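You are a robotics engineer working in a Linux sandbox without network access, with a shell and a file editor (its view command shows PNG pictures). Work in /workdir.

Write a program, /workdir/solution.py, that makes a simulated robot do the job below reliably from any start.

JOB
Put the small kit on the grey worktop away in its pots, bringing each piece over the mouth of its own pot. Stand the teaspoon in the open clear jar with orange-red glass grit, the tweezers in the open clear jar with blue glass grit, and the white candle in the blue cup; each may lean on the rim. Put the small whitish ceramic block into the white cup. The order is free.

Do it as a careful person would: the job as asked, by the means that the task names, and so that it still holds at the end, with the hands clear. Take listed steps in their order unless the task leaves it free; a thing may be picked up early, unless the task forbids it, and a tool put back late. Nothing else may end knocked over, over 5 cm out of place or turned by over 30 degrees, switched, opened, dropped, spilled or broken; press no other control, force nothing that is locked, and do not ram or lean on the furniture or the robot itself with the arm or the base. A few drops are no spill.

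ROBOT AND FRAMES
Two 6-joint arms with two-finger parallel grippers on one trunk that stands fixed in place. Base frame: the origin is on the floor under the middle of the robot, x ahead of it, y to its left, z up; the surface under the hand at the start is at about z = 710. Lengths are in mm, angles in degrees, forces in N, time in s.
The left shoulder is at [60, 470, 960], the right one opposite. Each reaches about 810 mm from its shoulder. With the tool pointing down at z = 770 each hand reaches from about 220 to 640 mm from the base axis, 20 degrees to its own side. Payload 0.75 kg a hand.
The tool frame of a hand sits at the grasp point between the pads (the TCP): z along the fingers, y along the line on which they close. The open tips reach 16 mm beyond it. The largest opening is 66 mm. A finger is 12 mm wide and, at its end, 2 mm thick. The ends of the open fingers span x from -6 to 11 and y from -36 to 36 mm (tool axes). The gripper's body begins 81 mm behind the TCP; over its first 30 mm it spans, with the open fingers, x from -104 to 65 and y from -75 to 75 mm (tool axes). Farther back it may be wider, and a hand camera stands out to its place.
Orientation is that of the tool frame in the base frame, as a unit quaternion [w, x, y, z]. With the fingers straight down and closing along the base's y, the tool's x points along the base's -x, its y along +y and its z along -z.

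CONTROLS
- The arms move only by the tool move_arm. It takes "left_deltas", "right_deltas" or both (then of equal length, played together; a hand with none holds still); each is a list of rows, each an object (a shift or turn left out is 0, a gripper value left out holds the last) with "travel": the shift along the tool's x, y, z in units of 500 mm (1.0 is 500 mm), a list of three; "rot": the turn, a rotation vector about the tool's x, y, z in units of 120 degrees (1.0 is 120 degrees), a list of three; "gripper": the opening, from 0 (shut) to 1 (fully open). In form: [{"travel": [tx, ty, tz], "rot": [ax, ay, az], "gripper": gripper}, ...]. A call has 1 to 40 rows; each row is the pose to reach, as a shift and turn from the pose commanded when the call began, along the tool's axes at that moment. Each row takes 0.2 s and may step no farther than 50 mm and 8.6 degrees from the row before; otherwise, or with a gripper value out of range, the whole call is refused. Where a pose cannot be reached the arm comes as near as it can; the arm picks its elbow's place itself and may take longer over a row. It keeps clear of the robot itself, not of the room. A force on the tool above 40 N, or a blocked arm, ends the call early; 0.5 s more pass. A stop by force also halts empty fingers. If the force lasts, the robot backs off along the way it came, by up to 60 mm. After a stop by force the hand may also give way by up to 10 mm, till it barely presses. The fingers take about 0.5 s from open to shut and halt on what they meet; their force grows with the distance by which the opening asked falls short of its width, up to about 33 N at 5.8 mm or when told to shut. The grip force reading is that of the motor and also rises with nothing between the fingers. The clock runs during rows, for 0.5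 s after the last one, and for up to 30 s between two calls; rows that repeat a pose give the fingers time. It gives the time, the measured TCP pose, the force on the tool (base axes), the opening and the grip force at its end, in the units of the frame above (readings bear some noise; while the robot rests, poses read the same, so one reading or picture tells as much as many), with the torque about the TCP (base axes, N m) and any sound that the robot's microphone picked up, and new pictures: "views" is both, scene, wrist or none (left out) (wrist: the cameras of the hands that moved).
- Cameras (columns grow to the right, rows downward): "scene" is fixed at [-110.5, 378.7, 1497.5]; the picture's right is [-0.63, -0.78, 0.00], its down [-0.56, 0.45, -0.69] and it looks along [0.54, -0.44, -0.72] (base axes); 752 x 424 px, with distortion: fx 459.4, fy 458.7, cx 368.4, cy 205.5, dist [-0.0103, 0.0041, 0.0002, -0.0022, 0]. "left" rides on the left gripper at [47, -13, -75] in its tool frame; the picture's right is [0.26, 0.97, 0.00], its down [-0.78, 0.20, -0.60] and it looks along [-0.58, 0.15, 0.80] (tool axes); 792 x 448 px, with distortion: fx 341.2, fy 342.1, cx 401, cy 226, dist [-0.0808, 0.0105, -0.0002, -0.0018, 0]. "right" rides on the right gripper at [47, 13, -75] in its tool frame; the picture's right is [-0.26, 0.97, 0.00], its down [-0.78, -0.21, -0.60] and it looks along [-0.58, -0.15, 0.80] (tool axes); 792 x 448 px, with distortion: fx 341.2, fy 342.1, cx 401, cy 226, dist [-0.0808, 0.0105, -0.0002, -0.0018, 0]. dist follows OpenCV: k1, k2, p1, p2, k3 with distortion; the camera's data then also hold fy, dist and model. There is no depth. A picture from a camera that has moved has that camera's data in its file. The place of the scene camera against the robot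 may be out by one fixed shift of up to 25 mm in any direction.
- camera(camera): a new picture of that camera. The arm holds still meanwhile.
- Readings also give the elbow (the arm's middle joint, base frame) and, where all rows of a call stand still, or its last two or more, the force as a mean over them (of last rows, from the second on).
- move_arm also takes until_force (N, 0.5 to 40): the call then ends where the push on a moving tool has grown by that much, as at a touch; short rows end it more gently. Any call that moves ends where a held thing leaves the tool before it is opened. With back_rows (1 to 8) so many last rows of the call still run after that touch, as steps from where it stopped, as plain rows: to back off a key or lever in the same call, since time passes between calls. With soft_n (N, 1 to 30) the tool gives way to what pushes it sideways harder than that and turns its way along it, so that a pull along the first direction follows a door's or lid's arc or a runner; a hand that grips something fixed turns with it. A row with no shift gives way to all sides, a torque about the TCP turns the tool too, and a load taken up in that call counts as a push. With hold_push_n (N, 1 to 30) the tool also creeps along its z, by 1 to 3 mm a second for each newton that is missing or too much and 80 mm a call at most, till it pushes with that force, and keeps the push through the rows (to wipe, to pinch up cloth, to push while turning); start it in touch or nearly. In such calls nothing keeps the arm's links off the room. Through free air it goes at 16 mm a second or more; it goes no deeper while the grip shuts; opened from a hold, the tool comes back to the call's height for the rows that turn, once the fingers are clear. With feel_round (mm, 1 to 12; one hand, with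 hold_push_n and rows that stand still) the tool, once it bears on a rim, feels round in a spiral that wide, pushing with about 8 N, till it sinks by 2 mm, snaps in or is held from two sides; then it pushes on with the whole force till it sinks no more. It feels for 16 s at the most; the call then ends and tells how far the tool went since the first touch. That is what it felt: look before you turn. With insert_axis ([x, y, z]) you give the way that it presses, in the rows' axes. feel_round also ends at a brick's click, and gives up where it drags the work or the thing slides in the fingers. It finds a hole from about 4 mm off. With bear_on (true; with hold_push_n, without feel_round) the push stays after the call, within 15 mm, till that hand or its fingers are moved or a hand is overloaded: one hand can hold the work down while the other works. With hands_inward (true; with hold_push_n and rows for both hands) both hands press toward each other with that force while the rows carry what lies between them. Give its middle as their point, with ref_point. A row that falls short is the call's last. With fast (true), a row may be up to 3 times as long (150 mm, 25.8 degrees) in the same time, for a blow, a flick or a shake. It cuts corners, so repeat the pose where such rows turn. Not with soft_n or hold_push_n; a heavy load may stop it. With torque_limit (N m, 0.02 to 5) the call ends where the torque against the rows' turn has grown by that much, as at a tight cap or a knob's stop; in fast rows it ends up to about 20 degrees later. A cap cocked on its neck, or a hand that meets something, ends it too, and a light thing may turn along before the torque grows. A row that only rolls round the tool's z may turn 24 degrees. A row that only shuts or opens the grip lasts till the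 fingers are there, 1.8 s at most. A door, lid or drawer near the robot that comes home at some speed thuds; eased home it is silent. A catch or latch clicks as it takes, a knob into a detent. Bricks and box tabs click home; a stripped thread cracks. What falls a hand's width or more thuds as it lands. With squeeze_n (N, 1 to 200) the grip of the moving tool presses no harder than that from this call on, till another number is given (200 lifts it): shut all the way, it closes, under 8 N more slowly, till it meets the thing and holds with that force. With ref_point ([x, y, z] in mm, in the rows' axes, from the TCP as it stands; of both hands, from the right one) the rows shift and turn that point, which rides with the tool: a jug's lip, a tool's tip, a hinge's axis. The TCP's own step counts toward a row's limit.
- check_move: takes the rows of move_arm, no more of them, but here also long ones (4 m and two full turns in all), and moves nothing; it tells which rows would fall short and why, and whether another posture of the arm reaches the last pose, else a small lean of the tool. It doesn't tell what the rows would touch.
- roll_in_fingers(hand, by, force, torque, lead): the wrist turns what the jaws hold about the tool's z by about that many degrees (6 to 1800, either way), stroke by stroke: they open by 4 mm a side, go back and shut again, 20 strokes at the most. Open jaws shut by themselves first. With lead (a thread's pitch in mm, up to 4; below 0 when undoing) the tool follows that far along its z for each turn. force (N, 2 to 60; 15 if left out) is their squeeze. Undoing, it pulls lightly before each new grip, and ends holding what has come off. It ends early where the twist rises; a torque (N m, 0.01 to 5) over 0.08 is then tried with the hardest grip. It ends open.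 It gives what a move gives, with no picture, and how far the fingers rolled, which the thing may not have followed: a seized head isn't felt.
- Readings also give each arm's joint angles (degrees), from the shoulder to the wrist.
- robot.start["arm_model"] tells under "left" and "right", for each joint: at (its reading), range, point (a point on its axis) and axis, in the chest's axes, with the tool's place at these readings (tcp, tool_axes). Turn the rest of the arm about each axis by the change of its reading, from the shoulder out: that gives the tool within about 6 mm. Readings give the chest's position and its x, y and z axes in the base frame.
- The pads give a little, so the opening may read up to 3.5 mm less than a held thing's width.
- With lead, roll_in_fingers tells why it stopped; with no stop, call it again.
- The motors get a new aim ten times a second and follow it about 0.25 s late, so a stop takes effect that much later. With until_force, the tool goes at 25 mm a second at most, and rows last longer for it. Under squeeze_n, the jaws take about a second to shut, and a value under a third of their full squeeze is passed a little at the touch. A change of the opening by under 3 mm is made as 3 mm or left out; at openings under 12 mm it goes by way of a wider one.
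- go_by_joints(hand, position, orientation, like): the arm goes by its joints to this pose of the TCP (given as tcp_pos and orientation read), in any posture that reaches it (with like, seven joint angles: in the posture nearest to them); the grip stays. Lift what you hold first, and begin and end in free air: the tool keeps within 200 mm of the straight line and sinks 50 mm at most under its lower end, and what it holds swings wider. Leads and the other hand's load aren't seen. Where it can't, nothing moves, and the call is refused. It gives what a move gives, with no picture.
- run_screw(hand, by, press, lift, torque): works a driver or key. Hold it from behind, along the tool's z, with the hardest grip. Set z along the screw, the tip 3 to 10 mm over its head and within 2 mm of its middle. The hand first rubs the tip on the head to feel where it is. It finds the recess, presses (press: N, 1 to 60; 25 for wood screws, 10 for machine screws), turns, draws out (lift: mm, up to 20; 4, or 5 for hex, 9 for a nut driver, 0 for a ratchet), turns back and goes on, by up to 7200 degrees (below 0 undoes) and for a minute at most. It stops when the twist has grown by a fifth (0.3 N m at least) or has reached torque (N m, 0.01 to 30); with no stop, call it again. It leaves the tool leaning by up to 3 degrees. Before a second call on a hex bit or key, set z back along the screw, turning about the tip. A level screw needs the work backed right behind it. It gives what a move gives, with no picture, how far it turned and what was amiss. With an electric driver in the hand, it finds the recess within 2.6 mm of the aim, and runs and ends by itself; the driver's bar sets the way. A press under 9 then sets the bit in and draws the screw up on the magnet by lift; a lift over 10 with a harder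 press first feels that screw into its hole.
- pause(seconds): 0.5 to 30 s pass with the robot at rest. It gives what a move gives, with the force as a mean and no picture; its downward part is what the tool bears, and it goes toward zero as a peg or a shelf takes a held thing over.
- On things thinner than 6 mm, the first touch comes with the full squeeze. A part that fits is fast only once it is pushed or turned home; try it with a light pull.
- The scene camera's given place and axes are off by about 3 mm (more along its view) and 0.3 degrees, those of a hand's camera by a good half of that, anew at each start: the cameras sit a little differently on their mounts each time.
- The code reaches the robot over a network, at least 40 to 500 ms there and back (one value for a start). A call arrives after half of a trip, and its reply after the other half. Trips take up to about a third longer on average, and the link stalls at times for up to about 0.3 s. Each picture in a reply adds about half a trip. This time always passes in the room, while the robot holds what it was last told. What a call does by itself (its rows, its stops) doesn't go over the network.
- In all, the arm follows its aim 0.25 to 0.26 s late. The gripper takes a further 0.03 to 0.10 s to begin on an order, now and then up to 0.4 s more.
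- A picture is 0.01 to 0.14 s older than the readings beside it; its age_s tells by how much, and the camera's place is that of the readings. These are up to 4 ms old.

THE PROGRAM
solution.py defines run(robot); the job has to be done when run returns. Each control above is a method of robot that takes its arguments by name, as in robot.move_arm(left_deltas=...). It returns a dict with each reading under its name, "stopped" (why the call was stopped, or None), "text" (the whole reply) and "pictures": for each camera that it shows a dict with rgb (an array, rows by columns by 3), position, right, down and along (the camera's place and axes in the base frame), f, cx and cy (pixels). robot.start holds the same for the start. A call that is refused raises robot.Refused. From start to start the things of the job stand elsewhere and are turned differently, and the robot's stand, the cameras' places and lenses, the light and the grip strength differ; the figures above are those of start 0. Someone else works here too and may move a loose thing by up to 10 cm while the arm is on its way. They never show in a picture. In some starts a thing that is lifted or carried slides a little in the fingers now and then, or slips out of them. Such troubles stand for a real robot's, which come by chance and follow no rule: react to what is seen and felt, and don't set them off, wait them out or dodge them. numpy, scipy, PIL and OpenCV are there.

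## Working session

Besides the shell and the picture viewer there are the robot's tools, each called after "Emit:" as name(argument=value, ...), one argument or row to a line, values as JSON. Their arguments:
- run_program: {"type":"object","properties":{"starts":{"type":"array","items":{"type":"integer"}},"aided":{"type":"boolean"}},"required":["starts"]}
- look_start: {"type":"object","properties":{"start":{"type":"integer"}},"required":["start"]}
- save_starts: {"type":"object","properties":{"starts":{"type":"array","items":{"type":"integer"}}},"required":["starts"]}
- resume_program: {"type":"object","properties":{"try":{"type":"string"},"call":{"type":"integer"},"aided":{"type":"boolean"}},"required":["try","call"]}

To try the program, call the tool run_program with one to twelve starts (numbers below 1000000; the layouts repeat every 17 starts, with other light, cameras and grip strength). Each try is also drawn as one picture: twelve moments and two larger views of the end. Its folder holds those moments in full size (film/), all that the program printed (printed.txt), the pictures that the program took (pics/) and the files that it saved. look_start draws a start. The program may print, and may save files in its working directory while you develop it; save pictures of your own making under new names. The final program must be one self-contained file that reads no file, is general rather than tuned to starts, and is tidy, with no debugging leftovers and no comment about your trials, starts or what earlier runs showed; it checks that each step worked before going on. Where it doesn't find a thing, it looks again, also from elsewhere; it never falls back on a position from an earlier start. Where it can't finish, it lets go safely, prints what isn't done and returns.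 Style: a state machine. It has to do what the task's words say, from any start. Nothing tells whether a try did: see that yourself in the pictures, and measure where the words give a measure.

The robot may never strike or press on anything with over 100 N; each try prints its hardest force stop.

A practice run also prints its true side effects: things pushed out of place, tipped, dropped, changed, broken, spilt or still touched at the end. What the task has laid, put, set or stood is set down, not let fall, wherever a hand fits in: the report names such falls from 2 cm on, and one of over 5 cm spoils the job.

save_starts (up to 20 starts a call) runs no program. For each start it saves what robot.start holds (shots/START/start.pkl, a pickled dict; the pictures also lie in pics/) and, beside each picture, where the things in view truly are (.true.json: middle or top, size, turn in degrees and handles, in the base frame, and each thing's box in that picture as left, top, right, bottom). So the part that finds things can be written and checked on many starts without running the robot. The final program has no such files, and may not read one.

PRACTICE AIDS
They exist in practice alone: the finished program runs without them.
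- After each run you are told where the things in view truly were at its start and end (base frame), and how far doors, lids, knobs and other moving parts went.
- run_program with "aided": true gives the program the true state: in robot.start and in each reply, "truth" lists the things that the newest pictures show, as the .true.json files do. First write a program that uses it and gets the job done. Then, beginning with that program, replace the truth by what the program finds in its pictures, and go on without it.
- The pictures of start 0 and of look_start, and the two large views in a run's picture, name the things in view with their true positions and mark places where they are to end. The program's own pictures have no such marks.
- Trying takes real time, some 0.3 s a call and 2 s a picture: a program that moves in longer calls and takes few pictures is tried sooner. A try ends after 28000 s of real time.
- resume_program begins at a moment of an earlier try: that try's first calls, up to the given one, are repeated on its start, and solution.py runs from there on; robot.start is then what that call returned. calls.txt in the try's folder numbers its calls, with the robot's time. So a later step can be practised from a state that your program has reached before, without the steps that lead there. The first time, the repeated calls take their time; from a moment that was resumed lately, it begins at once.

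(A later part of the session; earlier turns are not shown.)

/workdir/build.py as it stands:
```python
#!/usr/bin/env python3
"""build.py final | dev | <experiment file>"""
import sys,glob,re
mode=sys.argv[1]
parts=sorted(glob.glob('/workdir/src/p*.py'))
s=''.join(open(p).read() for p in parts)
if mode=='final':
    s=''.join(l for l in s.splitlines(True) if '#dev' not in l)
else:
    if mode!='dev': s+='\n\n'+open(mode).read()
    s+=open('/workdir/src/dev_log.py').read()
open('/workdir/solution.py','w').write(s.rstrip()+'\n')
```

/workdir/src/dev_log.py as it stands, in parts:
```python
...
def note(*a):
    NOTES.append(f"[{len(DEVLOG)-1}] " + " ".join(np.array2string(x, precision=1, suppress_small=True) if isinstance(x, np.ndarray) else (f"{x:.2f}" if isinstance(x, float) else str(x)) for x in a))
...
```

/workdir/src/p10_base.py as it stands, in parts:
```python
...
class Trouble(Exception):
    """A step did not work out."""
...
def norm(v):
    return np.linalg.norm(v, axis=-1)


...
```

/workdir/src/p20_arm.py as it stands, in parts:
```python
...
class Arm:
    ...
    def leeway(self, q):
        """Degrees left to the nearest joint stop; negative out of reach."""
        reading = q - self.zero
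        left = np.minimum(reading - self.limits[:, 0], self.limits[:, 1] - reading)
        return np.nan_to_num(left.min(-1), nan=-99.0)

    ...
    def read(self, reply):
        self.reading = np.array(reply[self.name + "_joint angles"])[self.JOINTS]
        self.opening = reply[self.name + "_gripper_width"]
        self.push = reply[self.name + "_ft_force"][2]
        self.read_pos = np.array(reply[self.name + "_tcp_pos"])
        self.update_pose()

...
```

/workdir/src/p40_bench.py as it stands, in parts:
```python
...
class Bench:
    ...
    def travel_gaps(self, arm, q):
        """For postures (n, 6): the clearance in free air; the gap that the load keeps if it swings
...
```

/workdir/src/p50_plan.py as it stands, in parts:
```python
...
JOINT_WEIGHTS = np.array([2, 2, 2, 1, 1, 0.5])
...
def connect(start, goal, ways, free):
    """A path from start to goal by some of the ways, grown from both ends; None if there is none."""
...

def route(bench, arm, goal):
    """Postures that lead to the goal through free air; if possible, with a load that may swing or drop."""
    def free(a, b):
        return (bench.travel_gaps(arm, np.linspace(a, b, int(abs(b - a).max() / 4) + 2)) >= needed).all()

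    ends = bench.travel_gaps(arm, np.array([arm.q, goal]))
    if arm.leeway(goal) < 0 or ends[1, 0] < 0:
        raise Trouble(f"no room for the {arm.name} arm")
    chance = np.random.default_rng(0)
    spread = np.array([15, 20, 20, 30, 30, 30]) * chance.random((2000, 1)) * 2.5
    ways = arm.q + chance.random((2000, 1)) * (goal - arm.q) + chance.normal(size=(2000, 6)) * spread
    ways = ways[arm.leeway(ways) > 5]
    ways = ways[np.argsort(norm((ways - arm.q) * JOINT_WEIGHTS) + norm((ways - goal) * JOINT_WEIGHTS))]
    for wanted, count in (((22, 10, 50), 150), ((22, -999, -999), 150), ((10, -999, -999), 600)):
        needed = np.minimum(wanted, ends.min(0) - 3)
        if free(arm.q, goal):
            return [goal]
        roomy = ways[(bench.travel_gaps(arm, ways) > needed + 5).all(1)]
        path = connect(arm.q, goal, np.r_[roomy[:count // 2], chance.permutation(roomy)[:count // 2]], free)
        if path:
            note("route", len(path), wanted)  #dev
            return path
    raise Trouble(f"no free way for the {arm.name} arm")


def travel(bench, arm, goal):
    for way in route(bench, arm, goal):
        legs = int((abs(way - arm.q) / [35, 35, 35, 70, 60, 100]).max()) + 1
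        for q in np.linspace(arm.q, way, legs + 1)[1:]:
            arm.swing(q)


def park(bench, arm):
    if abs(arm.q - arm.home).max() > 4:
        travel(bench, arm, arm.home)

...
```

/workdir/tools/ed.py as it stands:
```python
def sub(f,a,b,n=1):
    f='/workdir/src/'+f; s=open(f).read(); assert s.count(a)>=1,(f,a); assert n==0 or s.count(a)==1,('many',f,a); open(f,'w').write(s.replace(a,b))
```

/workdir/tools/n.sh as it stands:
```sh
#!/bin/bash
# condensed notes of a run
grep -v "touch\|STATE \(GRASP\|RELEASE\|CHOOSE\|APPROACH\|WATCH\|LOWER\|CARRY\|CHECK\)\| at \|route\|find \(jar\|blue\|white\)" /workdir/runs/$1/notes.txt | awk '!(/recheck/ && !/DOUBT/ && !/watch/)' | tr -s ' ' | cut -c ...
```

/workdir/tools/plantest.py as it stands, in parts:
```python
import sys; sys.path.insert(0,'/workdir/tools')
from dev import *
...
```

```bash
cd /workdir && export OMP_NUM_THREADS=1; python3 - <<'E'
import sys; sys.path.insert(0,'/workdir/tools')
from ed import sub
s=open('/workdir/src/p50_plan.py').read()
a=s[s.index('def route('):s.index('def travel(')]
b='''def route(bench, arm, goal):
    """Postures that lead to the goal through free air; if possible, with a load that may swing or drop.

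    Where the start or the goal has less room than is wanted, the way has to widen from there on.
    """
    def spare(q):
        away = norm((q[:, None] - ends) * JOINT_WEIGHTS)[..., None]
        needed = np.minimum(wanted, (end_gaps - 3 + widening * away).min(1))
        return (bench.travel_gaps(arm, q) - needed).min(1)

    def free(a, b):
        return spare(np.linspace(a, b, int(abs(b - a).max() / 4) + 2)).min() >= 0

    ends = np.array([arm.q, goal])
    end_gaps = bench.travel_gaps(arm, ends)
    if arm.leeway(goal) < 0 or end_gaps[1, 0] < 0:
        raise Trouble(f"no room for the {arm.name} arm")
    chance = np.random.default_rng(0)
    spread = np.array([15, 20, 20, 30, 30, 30]) * chance.random((2000, 1)) * 2.5
    ways = arm.q + chance.random((2000, 1)) * (goal - arm.q) + chance.normal(size=(2000, 6)) * spread
    ways = ways[arm.leeway(ways) > 5]
    ways = ways[np.argsort(norm((ways[:, None] - ends) * JOINT_WEIGHTS).sum(1))]
    for wanted, widening, count in (((22, 10, 50), 0.3, 150), ((22, -999, -999), 0.3, 150),
                                    ((10, -999, -999), 0.1, 600)):
        if free(arm.q, goal):
            return [goal]
        roomy = ways[spare(ways) > 5]
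        path = connect(arm.q, goal, np.r_[roomy[:count // 2], chance.permutation(roomy)[:count // 2]], free)
        if path:
            note("route", len(path), wanted)  #dev
            return path
    raise Trouble(f"no free way for the {arm.name} arm")


'''
sub('p50_plan.py',a,b)
E
(timeout 500 python3 tools/plantest.py 0 1 2 3 4 5 6 9 14 > /tmp/p1.txt 2>&1 &); timeout 500 python3 tools/plantest.py 7 8 10 11 12 13 15 16 > /tmp/p2.txt 2>&1; sleep 20; cat /tmp/p1.txt /tmp/p2.txt | sed 's/\[[^]]*\]//g; s/SHIFT->/S/g' | cut -c1-230
```

```text
0 twee l 17 w1190 11311 | teas l 18 w938 11211 | bloc r 21 w524 11211 | cand l 18 w284 11211 6.3
1 twee l 15 w903 11211 | teas r 18 w750 11211 | bloc r 24 w134 11211 | cand l 20 w605 11311 6.6
2 twee l -0 S 90 12 | twee r 17 w1237 11211 | teas r 12 w750 11211 | bloc r 24 w183 11111 | cand l 20 w643 11211 7.6
3 twee l 18 w345 11311 | teas l 16 w603 11411 | bloc r 22 w165 11211 | cand l 17 w136 11331 7.1
4 twee l 15 w815 11411 | teas r 14 S 90 11 | teas r 18 w510 11211 | bloc r 24 w18 11111 | cand l 24 S 90 11 | cand l 22 w246 12312 11.8
5 twee l 22 S 270 11 | twee l 19 w1158 11311 | teas r 18 w984 11311 | bloc r 24 w418 11111 | cand l 8 w524 11211 8.2
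6 twee l 14 w942 11411 | teas r 22 S 90 11 | teas r 17 w876 11211 | bloc r 20 w443 11111 | cand l 24 S 90 11 | cand l 22 w83 21411 9.2
9 twee l 20 S 180 13 | twee l 16 w409 11211 | teas l 16 w731 21211 | bloc r 24 w227 11111 | cand l 24 S 90 11 | cand l 22 w96 11211 9.2
14 twee l 7 S 330 13 | twee l 17 w1202 11211 | teas r 8 w1019 11211 | bloc r 24 w115 11111 | cand l 24 S 90 11 | cand l 22 w109 11311 11.5
7 twee l 17 w877 11211 | teas r 20 S 90 11 | teas r 17 w1118 11311 | bloc r 24 w71 11211 | cand l 22 S 90 12 | cand l 22 w39 11311 9.4
8 twee l 15 w1304 11311 | teas r 20 S 300 11 | teas r 17 w213 11211 | bloc r 20 w258 11211 | cand l 24 S 90 11 | cand l 22 w241 21411 9.6
10 twee l 18 w1318 11211 | teas l 19 S 90 12 | teas r 18 w207 11411 | bloc r 24 w568 11111 | cand l 24 S 90 11 | cand l 22 w81 11311 8.0
11 twee l 13 w835 11311 | teas r 18 w842 11211 | bloc r 20 w459 11211 | cand l 18 w335 11211 6.6
12 twee l 19 w1457 11211 | teas r 17 w510 11211 | bloc r 19 w196 11111 | cand l 20 w369 11211 5.9
13 twee l 15 w753 11211 | teas r 18 w1150 11211 | bloc r 20 w809 11111 | cand l 18 w157 11211 6.8
15 twee l 16 S 150 13 | twee l 16 w672 11311 | teas l 20 S 30 11 | teas r 18 w243 11311 | bloc r 22 w153 11111 | cand l 20 S 270 11 | cand l 22 w514 11211 9.4
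16 twee l 21 S 270 11 | twee l 15 w1112 11211 | teas l 18 S 90 13 | teas r 18 w193 11411 | bloc r 15 w269 12111 | cand l 24 S 270 11 | cand l 22 w241 11331 11.3
```

```bash
cd /workdir; rm -rf /tmp/src_bak6; cp -r src /tmp/src_bak6; ./build.py dev && python3 -c "import ast;ast.parse(open('solution.py').read())"
```

```text
(no output)
```

Emit:
run_program(
  starts=[7,8,10,11,12,13,15,16],
  aided=true,
)

```text
start 7: the program ran to its end; ended at 849 s after 584 calls; force stops 0; side effects: none; picture: runs/014_start7/film.png
truly, at the start (base frame, mm): teaspoon middle [300.0, -121.0, 717.0], turned 177.0 degrees; jar use orange top [435.0, -63.0, 714.0], turned 149.0 degrees; tweezers middle [307.0, 220.0, 711.0], turned 170.0 degrees; jar use blue top [378.0, 58.0, 714.0], turned -149.0 degrees; spare candle middle [253.0, 280.0, 719.0], turned -90.0 degrees; cup top [426.0, 326.0, 714.0], turned -91.0 degrees; tall kiln post middle [294.0, -252.0, 735.0], turned 23.0 degrees; mixing cup middle [429.0, -246.0, 738.0], turned -92.0 degrees; jar lid middle [598.0, -197.0, 1012.0], turned -96.0 degrees; frit stock jar middle [593.0, 104.0, 1065.0], turned -104.0 degrees; frit stock jar middle [604.0, 179.0, 1065.0], turned -82.0 degrees; jar lid middle [605.0, -110.0, 1012.0], turned -82.0 degrees; powder stock jar middle [598.0, -197.0, 960.0], turned -96.0 degrees; jar lid middle [600.0, 189.0, 968.0], turned -109.0 degrees; frit stock jar middle [599.0, 260.0, 1065.0], turned -84.0 degrees; jar lid middle [595.0, -271.0, 1012.0], turned -89.0 degrees
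truly, at the end (base frame, mm): teaspoon middle [436.0, -50.0, 785.0], turned -79.0 degrees; jar use orange top [435.0, -63.0, 714.0], turned 149.0 degrees; tweezers middle [376.0, 42.0, 792.0], turned 88.0 degrees; jar use blue top [378.0, 58.0, 714.0], turned -149.0 degrees; spare candle middle [422.0, 320.0, 781.0], turned 131.0 degrees; cup top [427.0, 326.0, 714.0], turned -91.0 degrees; tall kiln post middle [434.0, -247.0, 739.0], turned 151.0 degrees; mixing cup middle [430.0, -246.0, 738.0], turned -92.0 degrees; powder stock jar middle [601.0, -309.0, 1137.0], turned -105.0 degrees; jar lid middle [595.0, -271.0, 1012.0], turned -89.0 degrees; jar lid middle [601.0, -309.0, 1189.0], turned -105.0 degrees; powder stock jar middle [604.0, -234.0, 1137.0], turned -84.0 degrees; powder stock jar middle [593.0, -343.0, 960.0], turned -86.0 degrees; jar lid middle [604.0, -234.0, 1189.0], turned -84.0 degrees; jar lid middle [601.0, 268.0, 968.0], turned -98.0 degrees; powder stock jar middle [595.0, -271.0, 960.0], turned -89.0 degrees
truly, parts that move: tweezers arm turns from 0 (shut) to 4 (open) degrees: -0 at the start, -0 to -0 on the way, -0 at the end
approach: the block is not where it was
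grasp: the fingers shut to 0 mm on the block

start 8: the program ran to its end; ended at 878 s after 451 calls; force stops 0; side effects: none; picture: runs/014_start8/film.png
truly, at the start (base frame, mm): teaspoon middle [340.0, 6.0, 717.0], turned -121.0 degrees; jar use orange top [463.0, 19.0, 714.0], turned -83.0 degrees; tweezers middle [339.0, 226.0, 711.0], turned -107.0 degrees; jar use blue top [425.0, 134.0, 714.0], turned 155.0 degrees; spare candle middle [303.0, 330.0, 719.0], turned -90.0 degrees; cup top [478.0, 280.0, 714.0], turned -26.0 degrees; tall kiln post middle [328.0, -201.0, 735.0], turned -130.0 degrees; mixing cup middle [478.0, -108.0, 738.0], turned 161.0 degrees; frit jar middle [425.0, 134.0, 767.0], turned 155.0 degrees; jar lid middle [650.0, 239.0, 968.0], turned -109.0 degrees; frit stock jar middle [654.0, 229.0, 1065.0], turned -82.0 degrees; frit stock jar middle [643.0, 154.0, 1065.0], turned -104.0 degrees; mixing cup middle [478.0, 280.0, 738.0], turned -26.0 degrees; tweezers arm middle [336.0, 214.0, 715.0], turned to -0.0 degrees (shut 0.0, open 4.0); frit stock jar middle [649.0, 310.0, 1065.0], turned -84.0 degrees; jar lid middle [651.0, 318.0, 968.0], turned -98.0 degrees
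truly, at the end (base frame, mm): teaspoon middle [465.0, 4.0, 783.0], turned 104.0 degrees; jar use orange top [463.0, 19.0, 714.0], turned -83.0 degrees; tweezers middle [437.0, 122.0, 792.0], turned 123.0 degrees; jar use blue top [425.0, 134.0, 714.0], turned 155.0 degrees; spare candle middle [483.0, 278.0, 781.0], turned 94.0 degrees; cup top [480.0, 279.0, 714.0], turned -26.0 degrees; tall kiln post middle [480.0, -107.0, 739.0], turned 179.0 degrees; mixing cup middle [479.0, -108.0, 738.0], turned 161.0 degrees; jar lid middle [651.0, 397.0, 1117.0], turned -89.0 degrees; jar lid middle [643.0, -293.0, 1012.0], turned -86.0 degrees; frit stock jar middle [651.0, 397.0, 1065.0], turned -89.0 degrees; frit stock jar middle [650.0, 324.0, 1213.0], turned -88.0 degrees; jar lid middle [651.0, -407.0, 1012.0], turned -92.0 degrees; frit stock jar middle [650.0, 411.0, 1213.0], turned -103.0 degrees; jar lid middle [654.0, 229.0, 1117.0], turned -82.0 degrees; jar lid middle [651.0, 318.0, 968.0], turned -98.0 degrees
truly, parts that move: tweezers arm turns from 0 (shut) to 4 (open) degrees: -0 at the start, -0 to -0 on the way, -0 at the end
approach: the block is not where it was
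Not confirmed: the teaspoon was not seen in the jar with orange-red grit.

start 10: the program ran to its end; ended at 986 s after 633 calls; force stops 0; side effects: none; picture: runs/014_start10/film.png
truly, at the start (base frame, mm): teaspoon middle [275.0, 42.0, 717.0], turned -77.0 degrees; jar use orange top [457.0, -34.0, 714.0], turned -164.0 degrees; tweezers middle [344.0, 175.0, 711.0], turned -102.0 degrees; jar use blue top [445.0, 93.0, 714.0], turned -127.0 degrees; spare candle middle [303.0, 330.0, 719.0], turned -90.0 degrees; cup top [462.0, 325.0, 714.0], turned -95.0 degrees; tall kiln post middle [482.0, -223.0, 735.0], turned -39.0 degrees; mixing cup middle [352.0, -156.0, 738.0], turned -135.0 degrees; frit jar middle [457.0, -34.0, 767.0], turned -164.0 degrees; frit jar middle [445.0, 93.0, 767.0], turned -127.0 degrees; frit stock jar middle [643.0, 154.0, 1065.0], turned -104.0 degrees; frit stock jar middle [654.0, 229.0, 1065.0], turned -82.0 degrees; jar lid middle [643.0, 154.0, 1117.0], turned -104.0 degrees; jar lid middle [654.0, 229.0, 1117.0], turned -82.0 degrees; frit stock jar middle [649.0, 310.0, 1065.0], turned -84.0 degrees; jar lid middle [650.0, 239.0, 968.0], turned -109.0 degrees
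truly, at the end (base frame, mm): teaspoon middle [466.0, -32.0, 784.0], turned 169.0 degrees; jar use orange top [457.0, -34.0, 714.0], turned -164.0 degrees; tweezers middle [435.0, 103.0, 794.0], turned 132.0 degrees; jar use blue top [445.0, 93.0, 714.0], turned -127.0 degrees; spare candle middle [466.0, 327.0, 781.0], turned 121.0 degrees; tall kiln post middle [358.0, -156.0, 739.0], turned 9.0 degrees; mixing cup middle [354.0, -155.0, 738.0], turned -135.0 degrees; jar lid middle [649.0, 310.0, 1117.0], turned -84.0 degrees; frit stock jar middle [649.0, 310.0, 1065.0], turned -84.0 degrees; jar lid middle [651.0, 397.0, 1117.0], turned -89.0 degrees; frit stock jar middle [651.0, 397.0, 1065.0], turned -89.0 degrees; powder stock jar middle [654.0, -333.0, 1137.0], turned -108.0 degrees; frit stock jar middle [650.0, 324.0, 1213.0], turned -88.0 degrees; jar lid middle [643.0, -293.0, 1012.0], turned -86.0 degrees; powder stock jar middle [654.0, -413.0, 1137.0], turned -111.0 degrees; powder stock jar middle [651.0, -259.0, 1137.0], turned -105.0 degrees
truly, parts that move: tweezers arm turns from 0 (shut) to 4 (open) degrees: -0 at the start, -0 to -0 on the way, -0 at the end
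approach: the tweezers is not where it was
approach: the tweezers is not where it was
approach: the white cup is not where it was
approach: the white cup is not where it was
grasp: the right arm stopped: stopped in row 4 (right hand): the held thing left the tool; the commanded pose is now the measured one
Not confirmed: the tweezers was not seen in the jar with blue grit.

start 11: the program ran to its end; ended at 488 s after 319 calls; force stops 0; side effects: none; picture: runs/014_start11/film.png
truly, at the start (base frame, mm): teaspoon middle [347.0, 41.0, 717.0], turned 79.0 degrees; jar use orange top [485.0, -13.0, 714.0], turned 69.0 degrees; tweezers middle [527.0, 352.0, 711.0], turned 3.0 degrees; jar use blue top [514.0, 91.0, 714.0], turned -134.0 degrees; spare candle middle [353.0, 330.0, 719.0], turned -90.0 degrees; cup top [503.0, 273.0, 714.0], turned 154.0 degrees; tall kiln post middle [369.0, -250.0, 735.0], turned -140.0 degrees; mixing cup middle [495.0, -144.0, 738.0], turned 53.0 degrees; jar lid middle [701.0, 318.0, 968.0], turned -98.0 degrees; frit stock jar middle [699.0, 310.0, 1065.0], turned -84.0 degrees; jar lid middle [700.0, 239.0, 968.0], turned -109.0 degrees; frit stock jar middle [701.0, 318.0, 916.0], turned -98.0 degrees; jar lid middle [705.0, 404.0, 968.0], turned -104.0 degrees; mixing cup middle [503.0, 273.0, 738.0], turned 154.0 degrees; frit stock jar middle [701.0, 397.0, 1065.0], turned -89.0 degrees; frit stock jar middle [700.0, 239.0, 916.0], turned -109.0 degrees
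truly, at the end (base frame, mm): teaspoon middle [495.0, -7.0, 787.0], turned -139.0 degrees; jar use orange top [485.0, -13.0, 714.0], turned 69.0 degrees; tweezers middle [532.0, 87.0, 793.0], turned 167.0 degrees; jar use blue top [514.0, 91.0, 714.0], turned -134.0 degrees; spare candle middle [507.0, 274.0, 781.0], turned 109.0 degrees; cup top [505.0, 272.0, 714.0], turned 154.0 degrees; tall kiln post middle [501.0, -144.0, 739.0], turned -180.0 degrees; mixing cup middle [497.0, -142.0, 738.0], turned 53.0 degrees; powder stock jar middle [704.0, -333.0, 1137.0], turned -108.0 degrees; jar lid middle [693.0, -293.0, 1012.0], turned -86.0 degrees; powder stock jar middle [701.0, -259.0, 1137.0], turned -105.0 degrees; jar lid middle [699.0, 310.0, 1117.0], turned -84.0 degrees; frit stock jar middle [699.0, 310.0, 1065.0], turned -84.0 degrees; jar lid middle [701.0, -407.0, 1012.0], turned -92.0 degrees; frit stock jar middle [701.0, 397.0, 1065.0], turned -89.0 degrees; jar lid middle [701.0, -259.0, 1189.0], turned -105.0 degrees
truly, parts that move: tweezers arm turns from 0 (shut) to 4 (open) degrees: -0 at the start, -0 to -0 on the way, -0 at the end

start 12: the program ran to its end; ended at 689 s after 438 calls; force stops 0; side effects: none; picture: runs/014_start12/film.png
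truly, at the start (base frame, mm): teaspoon middle [371.0, -252.0, 717.0], turned -65.0 degrees; jar use orange top [524.0, -77.0, 714.0], turned -16.0 degrees; tweezers middle [306.0, 82.0, 711.0], turned -105.0 degrees; jar use blue top [428.0, -15.0, 714.0], turned 18.0 degrees; spare candle middle [353.0, 280.0, 719.0], turned -90.0 degrees; tall kiln post middle [499.0, -201.0, 735.0], turned -83.0 degrees; mixing cup middle [527.0, -287.0, 738.0], turned -101.0 degrees; frit jar middle [428.0, -15.0, 767.0], turned 18.0 degrees; tweezers arm middle [303.0, 70.0, 715.0], turned to -0.0 degrees (shut 0.0, open 4.0); frit jar middle [524.0, -77.0, 767.0], turned -16.0 degrees; frit stock jar middle [693.0, 104.0, 1065.0], turned -104.0 degrees; frit stock jar middle [704.0, 179.0, 1065.0], turned -82.0 degrees; powder stock jar middle [700.0, -74.0, 1137.0], turned -102.0 degrees; jar lid middle [705.0, -110.0, 1012.0], turned -82.0 degrees; jar lid middle [704.0, 109.0, 968.0], turned -94.0 degrees; jar lid middle [700.0, 189.0, 968.0], turned -109.0 degrees
truly, at the end (base frame, mm): teaspoon middle [526.0, -67.0, 784.0], turned -104.0 degrees; jar use orange top [524.0, -77.0, 714.0], turned -16.0 degrees; tweezers middle [440.0, -28.0, 792.0], turned 131.0 degrees; jar use blue top [428.0, -15.0, 714.0], turned 18.0 degrees; spare candle middle [526.0, 299.0, 781.0], turned 118.0 degrees; cup top [522.0, 296.0, 714.0], turned 82.0 degrees; tall kiln post middle [527.0, -285.0, 743.0], turned 59.0 degrees; mixing cup middle [526.0, -285.0, 738.0], turned -106.0 degrees; frit stock jar middle [701.0, 347.0, 1065.0], turned -89.0 degrees; frit stock jar middle [700.0, 361.0, 1213.0], turned -103.0 degrees; frit stock jar middle [699.0, 260.0, 1065.0], turned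 -84.0 degrees; frit stock jar middle [700.0, 274.0, 1213.0], turned -88.0 degrees; frit stock jar middle [700.0, 434.0, 1065.0], turned -91.0 degrees; jar lid middle [693.0, -343.0, 1012.0], turned -86.0 degrees; powder stock jar middle [701.0, -309.0, 1137.0], turned -105.0 degrees; powder stock jar middle [704.0, -383.0, 1137.0], turned -108.0 degrees
truly, parts that move: tweezers arm turns from 0 (shut) to 4 (open) degrees: -0 at the start, -0 to -0 on the way, -0 at the end
grasp: the right arm stopped: stopped in row 9 (right hand): the held thing left the tool; the commanded pose is now the measured one
approach: the blue cup is not where it was

start 13: the program ran to its end; ended at 602 s after 416 calls; force stops 0; side effects: none; picture: runs/014_start13/film.png
truly, at the start (base frame, mm): teaspoon middle [386.0, -189.0, 717.0], turned 141.0 degrees; jar use orange top [518.0, 7.0, 714.0], turned 77.0 degrees; tweezers middle [376.0, 145.0, 711.0], turned 157.0 degrees; spare candle middle [353.0, 330.0, 719.0], turned -90.0 degrees; cup top [522.0, 320.0, 714.0], turned 166.0 degrees; tall kiln post middle [451.0, -331.0, 735.0], turned -54.0 degrees; mixing cup middle [402.0, -48.0, 738.0], turned 23.0 degrees; mixing cup middle [522.0, 320.0, 738.0], turned 166.0 degrees; frit stock jar middle [699.0, 310.0, 1065.0], turned -84.0 degrees; jar lid middle [700.0, 239.0, 968.0], turned -109.0 degrees; tweezers arm middle [365.0, 150.0, 715.0], turned to -0.0 degrees (shut 0.0, open 4.0); frit jar middle [498.0, 106.0, 767.0], turned -163.0 degrees; jar lid middle [701.0, 318.0, 968.0], turned -98.0 degrees; frit stock jar middle [700.0, 239.0, 916.0], turned -109.0 degrees; jar lid middle [704.0, 159.0, 968.0], turned -94.0 degrees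; frit stock jar middle [701.0, 318.0, 916.0], turned -98.0 degrees
truly, at the end (base frame, mm): teaspoon middle [516.0, 18.0, 786.0], turned -54.0 degrees; jar use orange top [518.0, 7.0, 714.0], turned 77.0 degrees; tweezers middle [486.0, 107.0, 796.0], turned 177.0 degrees; jar use blue top [498.0, 106.0, 714.0], turned -163.0 degrees; spare candle middle [525.0, 319.0, 781.0], turned 110.0 degrees; cup top [523.0, 320.0, 714.0], turned 166.0 degrees; tall kiln post middle [406.0, -43.0, 739.0], turned 31.0 degrees; mixing cup middle [402.0, -47.0, 738.0], turned 23.0 degrees; frit stock jar middle [699.0, 310.0, 1065.0], turned -84.0 degrees; powder stock jar middle [704.0, -333.0, 1137.0], turned -108.0 degrees; frit stock jar middle [701.0, 397.0, 1065.0], turned -89.0 degrees; frit stock jar middle [700.0, 324.0, 1213.0], turned -88.0 degrees; powder stock jar middle [704.0, -413.0, 1137.0], turned -111.0 degrees; powder stock jar middle [701.0, -259.0, 1137.0], turned -105.0 degrees; tweezers arm middle [479.0, 107.0, 807.0], turned to -0.0 degrees (shut 0.0, open 4.0); powder stock jar middle [695.0, -487.0, 1137.0], turned -117.0 degrees
truly, parts that move: tweezers arm turns from 0 (shut) to 4 (open) degrees: -0 at the start, -0 to 0.1 on the way, -0 at the end
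approach: the teaspoon is not where it was
approach: the candle is not where it was

start 15: the program ran to its end; ended at 666 s after 441 calls; force stops 0; side effects: none; picture: runs/014_start15/film.png
truly, at the start (base frame, mm): teaspoon middle [367.0, 13.0, 717.0], turned -116.0 degrees; jar use orange top [472.0, -85.0, 714.0], turned -148.0 degrees; tweezers middle [290.0, 285.0, 711.0], turned -173.0 degrees; jar use blue top [362.0, 194.0, 714.0], turned 32.0 degrees; spare candle middle [303.0, 330.0, 719.0], turned -90.0 degrees; cup top [488.0, 204.0, 714.0], turned -162.0 degrees; tall kiln post middle [277.0, -322.0, 735.0], turned 6.0 degrees; mixing cup middle [438.0, -223.0, 738.0], turned 11.0 degrees; frit stock jar middle [649.0, 310.0, 1065.0], turned -84.0 degrees; frit stock jar middle [654.0, 229.0, 1065.0], turned -82.0 degrees; jar lid middle [650.0, 239.0, 968.0], turned -109.0 degrees; jar lid middle [651.0, 318.0, 968.0], turned -98.0 degrees; jar lid middle [649.0, 310.0, 1117.0], turned -84.0 degrees; frit stock jar middle [643.0, 154.0, 1065.0], turned -104.0 degrees; frit stock jar middle [651.0, 397.0, 1065.0], turned -89.0 degrees; jar lid middle [643.0, 154.0, 1117.0], turned -104.0 degrees
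truly, at the end (base frame, mm): teaspoon middle [485.0, -86.0, 781.0], turned 148.0 degrees; jar use orange top [473.0, -85.0, 714.0], turned -150.0 degrees; tweezers middle [359.0, 178.0, 792.0], turned 72.0 degrees; jar use blue top [362.0, 194.0, 714.0], turned 32.0 degrees; spare candle middle [489.0, 203.0, 781.0], turned -9.0 degrees; cup top [489.0, 203.0, 714.0], turned -162.0 degrees; tall kiln post middle [439.0, -224.0, 739.0], turned -61.0 degrees; mixing cup middle [440.0, -222.0, 738.0], turned 11.0 degrees; frit stock jar middle [649.0, 310.0, 1065.0], turned -84.0 degrees; jar lid middle [651.0, 397.0, 1117.0], turned -89.0 degrees; frit stock jar middle [651.0, 397.0, 1065.0], turned -89.0 degrees; frit stock jar middle [650.0, 324.0, 1213.0], turned -88.0 degrees; powder stock jar middle [654.0, -333.0, 1137.0], turned -108.0 degrees; tweezers arm middle [362.0, 183.0, 781.0], turned to -0.0 degrees (shut 0.0, open 4.0); jar lid middle [643.0, -293.0, 1012.0], turned -86.0 degrees; powder stock jar middle [651.0, -259.0, 1137.0], turned -105.0 degrees
truly, parts that move: tweezers arm turns from 0 (shut) to 4 (open) degrees: -0 at the start, -0 to -0 on the way, -0 at the end
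approach: the candle is not where it was

start 16: the program ran to its end; ended at 657 s after 479 calls; force stops 0; side effects: none; picture: runs/014_start16/film.png
truly, at the start (base frame, mm): teaspoon middle [350.0, 127.0, 717.0], turned -73.0 degrees; jar use orange top [449.0, 59.0, 714.0], turned 60.0 degrees; tweezers middle [315.0, 286.0, 711.0], turned 166.0 degrees; jar use blue top [453.0, 222.0, 714.0], turned -49.0 degrees; spare candle middle [303.0, 380.0, 719.0], turned -90.0 degrees; cup top [487.0, 366.0, 714.0], turned 110.0 degrees; tall kiln post middle [392.0, -41.0, 735.0], turned 155.0 degrees; mixing cup middle [418.0, -139.0, 738.0], turned -159.0 degrees; frit stock jar middle [649.0, 360.0, 1065.0], turned -84.0 degrees; jar lid middle [649.0, 360.0, 1117.0], turned -84.0 degrees; frit stock jar middle [654.0, 279.0, 1065.0], turned -82.0 degrees; jar lid middle [651.0, 368.0, 968.0], turned -98.0 degrees; jar lid middle [650.0, 289.0, 968.0], turned -109.0 degrees; frit stock jar middle [651.0, 447.0, 1065.0], turned -89.0 degrees; frit stock jar middle [643.0, 204.0, 1065.0], turned -104.0 degrees; jar lid middle [651.0, 447.0, 1117.0], turned -89.0 degrees
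truly, at the end (base frame, mm): teaspoon middle [458.0, 53.0, 783.0], turned 147.0 degrees; jar use orange top [449.0, 59.0, 714.0], turned 60.0 degrees; tweezers middle [440.0, 220.0, 794.0], turned -176.0 degrees; jar use blue top [453.0, 222.0, 714.0], turned -49.0 degrees; spare candle middle [494.0, 365.0, 781.0], turned 73.0 degrees; cup top [491.0, 365.0, 714.0], turned 110.0 degrees; tall kiln post middle [422.0, -133.0, 739.0], turned 150.0 degrees; mixing cup middle [419.0, -138.0, 738.0], turned -160.0 degrees; tweezers arm middle [434.0, 220.0, 805.0], turned to -0.0 degrees (shut 0.0, open 4.0); powder stock jar middle [654.0, -363.0, 1137.0], turned -111.0 degrees; jar lid middle [649.0, 360.0, 1117.0], turned -84.0 degrees; powder stock jar middle [645.0, -437.0, 1137.0], turned -117.0 degrees; powder stock jar middle [654.0, -283.0, 1137.0], turned -108.0 degrees; frit stock jar middle [649.0, 360.0, 1065.0], turned -84.0 degrees; jar lid middle [651.0, -357.0, 1012.0], turned -92.0 degrees; frit stock jar middle [650.0, 375.0, 1213.0], turned -88.0 degrees
truly, parts that move: tweezers arm turns from 0 (shut) to 4 (open) degrees: -0 at the start, -0 to -0 on the way, -0 at the end
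approach: the tweezers is not where it was
approach: the block is not where it was
```

```bash
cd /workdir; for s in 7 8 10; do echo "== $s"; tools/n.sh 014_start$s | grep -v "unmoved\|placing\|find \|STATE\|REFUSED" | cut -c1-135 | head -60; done
```

```text
== 7
[98] plan tweezers left [ 0. 150. 10. 0. 0. 33. 5.] 17.22 False
[111] shut 16.40 [ 1.4 -1. 1.4] [ 6.6 -5.7 -0.1]
[117] recheck jar with blue grit ('watch', 0) [0. 0.2 0. ] 0.76 1.00 0.08 
[121] upright [-1.1 14.5 1.9] 0.39 0.88
[121] hold 16.40 [ 0.7 1.3 140.8] TRUE [379.0, 58.0, 925.0] yaw 134.0 tilt 90 z [846.0, 1005.0]
[142] down [ 0.5 -0.7 -1.7] TRUE [379.0, 57.0, 794.0] yaw 155.0 tilt 90 z [714.0, 873.0]
[150] upright [-14. 5.6 -2.9] 0.83 1.00
[150] check 0.83 TRUE [376.0, 42.0, 792.0] yaw 88.0 tilt 78 z [713.0, 870.0]
[150] plan teaspoon right [ 0. 70. -16. 0. 0. 28. 1.3] 20.00 True
[163] shut 4.70 [0.9 0.5 1.4] [-0.8 -2.2 -0.2]
[176] plan teaspoon right [ 0. 125. 25. 0. 1. 28. 0.] 17.28 False
[189] shut 8.10 [1.8 0.2 3.6] [ 2.6 0.5 -0.5]
[195] recheck jar with orange-red grit ('watch', 0) [ 2.6 -1.5 0. ] 0.91 1.00 -0.04 
[202] upright [ 0.1 -6.2 1.8] 0.76 0.79
[202] hold 8.10 [ 1.8 -0.9 141.3] TRUE [440.0, -63.0, 924.0] yaw 74.0 tilt 91 z [854.0, 994.0]
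[220] down [ 0.6 1.4 -9.5] TRUE [438.0, -61.0, 785.0] yaw 100.0 tilt 91 z [715.0, 854.0]
[227] upright [12.7 -0.9 1.3] 0.57 1.00
[227] check 0.57 TRUE [436.0, -49.0, 787.0] yaw -81.0 tilt 80 z [717.0, 857.0]
[227] plan block right [ 0. 48. 0. 0. 1. 46. 0.] 23.40 False
[234] recheck block 32 [ 0. -1.2 0.2] -0.02 1.00 0.61 DOUBT
[234] TROUBLE the block is not where it was
[269] plan block right [ 0. 48. -32. 0. 1. 39. 4.2] -1.57 True
[282] shut 0.00 [-3.8 -3. 49.8] [-0.1 -0.2 -1.7]
[282] TROUBLE the fingers shut to 0 mm on the block
[316] lost block
[316] plan candle left [ 0. 30. 0. 0. 1. 38. 1.8] 21.40 True
[328] shut 16.10 [ 0.8 -0.3 1.3] [0.5 1. 0.4]
[342] plan candle left [ 0. 85. 25. 0. 1. 38. 0.] 21.93 False
[354] shut 16.10 [ 0.6 -1.5 2.1] [ 2.9 -4.3 -0.2]
[359] recheck blue cup ('watch', 0) [-0.7 3. 0. ] 0.72 1.00 0.04 
[364] upright [ 6.8 49.3 -7.5] 0.51 0.64
[364] hold 16.10 [-0.4 -1.1 84.1] TRUE [426.0, 327.0, 860.0] yaw 131.0 tilt 0 z [793.0, 927.0]
[367] upright [-5.3 14.6 -1.1] 0.76 0.55
[367] hold 16.10 [ 0.2 -1. 84.3] TRUE [425.0, 325.0, 860.0] yaw 131.0 tilt 7 z [792.0, 928.0]
[387] down [ 2.5 -1.4 -0.2] TRUE [427.0, 325.0, 782.0] yaw 131.0 tilt 6 z [714.0, 849.0]
[394] upright [ 2.8 -6.3 1.1] 0.54 1.00
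[394] check 0.54 TRUE [422.0, 320.0, 781.0] yaw 131.0 tilt 0 z [714.0, 848.0]
[424] lost block
[454] lost block
[484] plan block right [ 0. 48. -32. 0. 0. 39. 7.2] -7.29 True
[495] shut 25.10 [-0.7 -1.1 -1. ] [2.7 4.6 6.4]
[508] plan block right [ 0. 48. 0. 0. 1. 46. 3.] 19.43 False
[522] shut 25.10 [-0.5 -1.1 -0.4] [ 6.5 7.2 -1.8]
[529] recheck white cup ('watch', 0) [ 0.9 -4.7 0. ] 0.61 1.00 0.18 
[545] down [ 3. 1.2 -0.7] TRUE [434.0, -247.0, 739.0] yaw 150.0 tilt 1 z [714.0, 765.0]
[554] check 0.71 TRUE [434.0, -247.0, 739.0] yaw 151.0 tilt 0 z [714.0, 764.0]
== 8
[98] plan tweezers left [ 0. 124. 20. 0. 0. 28. 1.] 15.45 False
[111] shut 11.00 [-0.4 0.8 -1.1] [ 0.3 -0.6 0.5]
[118] recheck jar with blue grit ('watch', 0) [0.4 1.9 0. ] 0.96 1.00 -0.19 
[123] upright [-2.2 -1.6 2.8] 0.46 0.81
[123] hold 11.00 [ -1. 1.1 141.4] TRUE [426.0, 137.0, 931.0] yaw 25.0 tilt 90 z [851.0, 1011.0]
[133] down [ 2.2 -0.2 0.9] TRUE [428.0, 135.0, 802.0] yaw -4.0 tilt 91 z [723.0, 882.0]
[143] upright [-11.1 4.1 1.2] 0.79 1.00
[143] check 0.79 TRUE [437.0, 122.0, 792.0] yaw 123.0 tilt 78 z [713.0, 871.0]
[143] plan teaspoon right [ 0. 70. -24. 0. 0. 28. 1.9] 20.45 True
[157] shut 5.10 [1.4 1. 0.5] [3.4 5.6 0.5]
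[169] plan teaspoon right [ 0. 125. 25. 0. 1. 28. 0.] 17.35 False
[184] shut 8.20 [1. 0.7 0.8] [ 3.8 6.2 -0.6]
[191] recheck jar with orange-red grit ('watch', 0) [ 2. -2.1 0. ] 0.58 0.99 0.21 
[195] upright [3.4 1.5 1.9] 0.37 0.78
[195] hold 8.40 [ 0.5 -0.6 140.7] TRUE [464.0, 24.0, 919.0] yaw 89.0 tilt 94 z [849.0, 989.0]
[211] down [ 0.5 0.9 -4.4] TRUE [463.0, 23.0, 784.0] yaw 96.0 tilt 92 z [714.0, 855.0]
[220] upright [-6.6 -2.8 -1.1] 0.24 1.00
[220] check 0.24 TRUE [467.0, 5.0, 785.0] yaw 106.0 tilt 107 z [715.0, 854.0]
[250] lost teaspoon
[250] plan block right [ 0. 48. -16. 0. 1. 46. 3.2] 19.91 False
[256] recheck block 32 [ 6.9 7.4 -0.2] 0.08 1.00 0.63 DOUBT
[256] TROUBLE the block is not where it was
[291] lost teaspoon
[291] plan block right [ 1. 48. 16. 0. 0. 46. 3.2] 20.06 False
[301] shut 25.20 [ 0.8 0.1 -0.7] [-11.5 -6.9 5.8]
[306] recheck white cup ('watch', 0) [ 6. -3.9 0. ] 0.60 0.90 0.12 
[321] down [-0.3 -0.4 -0.8] TRUE [479.0, -108.0, 740.0] yaw 179.0 tilt 3 z [714.0, 765.0]
[329] check 0.74 TRUE [480.0, -107.0, 739.0] yaw 179.0 tilt 0 z [714.0, 764.0]
[329] plan candle left [ 0. 65. 0. 0. 1. 38. 0.] 23.63 True
[342] shut 16.20 [-0.7 1.1 -0.6] [-5.1 3.5 -0.1]
[354] plan candle left [ 0. 85. 25. 0. 0. 38. 0.] 21.79 False
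[370] shut 16.30 [ 0.8 -0.7 -1.3] [ 5.8 -7.1 0.7]
[380] recheck blue cup ('watch', 0) [-3. 2.3 0. ] 0.83 1.00 0.05 
[391] upright [ 2.6 5.1 -2.9] 0.84 0.59
[391] hold 16.40 [-1.5 -0.1 82.2] TRUE [477.0, 281.0, 857.0] yaw 94.0 tilt 1 z [790.0, 924.0]
[406] down [ 3.3 -0.7 0. ] TRUE [481.0, 279.0, 782.0] yaw 94.0 tilt 2 z [714.0, 849.0]
[420] upright [ 0.1 -1.8 3.6] 0.47 1.00
[420] check 0.47 TRUE [483.0, 278.0, 781.0] yaw 94.0 tilt 0 z [714.0, 848.0]
[450] lost teaspoon
== 10
[98] plan tweezers left [ 0. 150. 15. 0. 0. 33. 4.] 17.65 False
[105] recheck tweezers 32 [ 5.5 -1.4 -6. ] 0.00 0.34 0.38 DOUBT
[105] TROUBLE the tweezers is not where it was
[140] plan tweezers left [ 1. 128. 15. 0. 0. 28. 5.] 13.27 False
[147] recheck tweezers 32 [-2.4 1.2 -0.6] 0.72 0.44 0.11 DOUBT
[147] TROUBLE the tweezers is not where it was
[182] plan tweezers left [ 1. 128. 15. 0. 0. 28. 5.] 13.27 False
[189] recheck tweezers 32 [-1.3 0.7 -1.4] 0.72 0.44 0.13 DOUBT
[196] shut 5.10 [-0.4 -1.9 1. ] [-6.4 11.3 0.5]
[202] recheck jar with blue grit ('watch', 0) [-1.4 2.2 0. ] 0.93 0.78 -0.08 
[208] upright [ 2.1 10.3 -3.3] 0.46 0.78
[208] hold 4.90 [ 0.1 -1.2 141.5] TRUE [447.0, 92.0, 925.0] yaw 0.0 tilt 89 z [845.0, 1004.0]
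[228] down [ 0.9 -1.5 -0.2] TRUE [447.0, 92.0, 794.0] yaw -33.0 tilt 90 z [714.0, 873.0]
[236] upright [ 5.5 12.5 -2.9] 0.20 1.00
[236] check 0.20 TRUE [435.0, 103.0, 795.0] yaw 132.0 tilt 94 z [716.0, 875.0]
[266] lost tweezers
[266] plan teaspoon left [ 0. 55. 0. 0. 1. 28. 0.8] 20.21 True
[271] recheck white cup teaspoon [-2.4 -1.7 0. ] 0.36 0.87 0.49 DOUBT
[271] TROUBLE the white cup is not where it was
[305] lost tweezers
[305] plan teaspoon left [ 0. 55. 0. 0. 1. 28. 0.8] 20.16 True
[310] recheck white cup teaspoon [ 1. -1.8 0. ] 0.44 1.00 0.59 DOUBT
[310] TROUBLE the white cup is not where it was
[344] lost tweezers
[344] plan teaspoon left [ 0. 55. 0. 0. 1. 28. 0.8] 20.28 True
[349] recheck white cup teaspoon [-2.5 -3.5 0. ] 0.36 0.83 0.47 DOUBT
[358] shut 3.00 [ 1.6 0.3 -0.1] [ 1.2 -3.1 0.1]
[371] plan teaspoon right [ 0. 125. 25. 0. 1. 28. 0.] 17.56 False
[386] shut 7.60 [2.3 2.1 2.1] [-2.6 -2.2 0.2]
[387] STOPPED move_arm stopped in row 4 (right hand): the held thing left the tool; the commanded pose is now the measured one
[387] TROUBLE the right arm stopped: stopped in row 4 (right hand): the held thing left the tool; the commanded pose is now the measure
[422] lost tweezers
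[422] plan teaspoon right [ 0. 125. 25. 0. 1. 28. 0.] 17.65 False
[435] shut 1.60 [0.9 0.6 1.8] [5.3 9.4 0.4]
[442] recheck jar with orange-red grit ('watch', 0) [ 1.7 -3.5 0. ] 0.47 1.00 0.27 
[449] upright [-11.5 8.3 -5.8] 0.54 0.81
[449] hold 1.60 [ 0.5 0.1 143.1] TRUE [453.0, -45.0, 922.0] yaw -99.0 tilt 89 z [851.0, 993.0]
[453] upright [ 0.9 7. -8.7] 0.50 0.81
[453] hold 1.60 [ 0.9 -0.4 141.6] TRUE [454.0, -34.0, 919.0] yaw 134.0 tilt 88 z [849.0, 990.0]
[472] down [ 2.5 1.8 -3.7] TRUE [455.0, -30.0, 785.0] yaw 131.0 tilt 88 z [715.0, 855.0]
[481] upright [ 7.9 -4.1 3.2] 0.37 1.00
[481] check 0.37 TRUE [467.0, -31.0, 786.0] yaw 172.0 tilt 76 z [716.0, 856.0]
[481] plan block right [ 1. 48. 0. 0. 1. 46. 0.] 23.29 False
[494] shut 25.10 [-0.7 -0.5 -1.3] [ 4.4 3.3 -1.8]
[500] recheck white cup ('watch', 0) [ 2.5 -4. 0. ] 0.64 1.00 0.30 
[518] down [ 3.1 2.4 -2.5] TRUE [358.0, -155.0, 739.0] yaw 9.0 tilt 1 z [714.0, 764.0]
[527] check 0.79 TRUE [358.0, -156.0, 739.0] yaw 9.0 tilt 0 z [714.0, 764.0]
[527] plan candle left [ 0. 65. 0. 0. 1. 38. 0.] 23.63 True
[540] shut 16.20 [ 1.4 -0.2 -0.2] [ 4. -0.6 0.6]
[552] plan candle left [ 0. 100. 25. 0. 0. 38. 0.4] 22.15 False
[566] shut 16.20 [ 0.3 -1.8 -0.5] [ 2. -5.5 0.8]
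[572] recheck blue cup ('watch', 0) [-0.5 0.9 0. ] 0.91 1.00 -0.17 
[579] upright [ 3.1 7. -3.9] 0.71 0.64
[579] hold 16.20 [ 0.5 0.1 84.5] TRUE [462.0, 327.0, 859.0] yaw 121.0 tilt 2 z [791.0, 926.0]
[595] down [ 2.9 -1. 1.1] TRUE [464.0, 325.0, 781.0] yaw 121.0 tilt 2 z [714.0, 849.0]
[603] upright [-1.6 -8.5 1.4] 0.59 1.00
[603] check 0.59 TRUE [466.0, 327.0, 781.0] yaw 121.0 tilt 0 z [714.0, 848.0]
[633] lost tweezers
```

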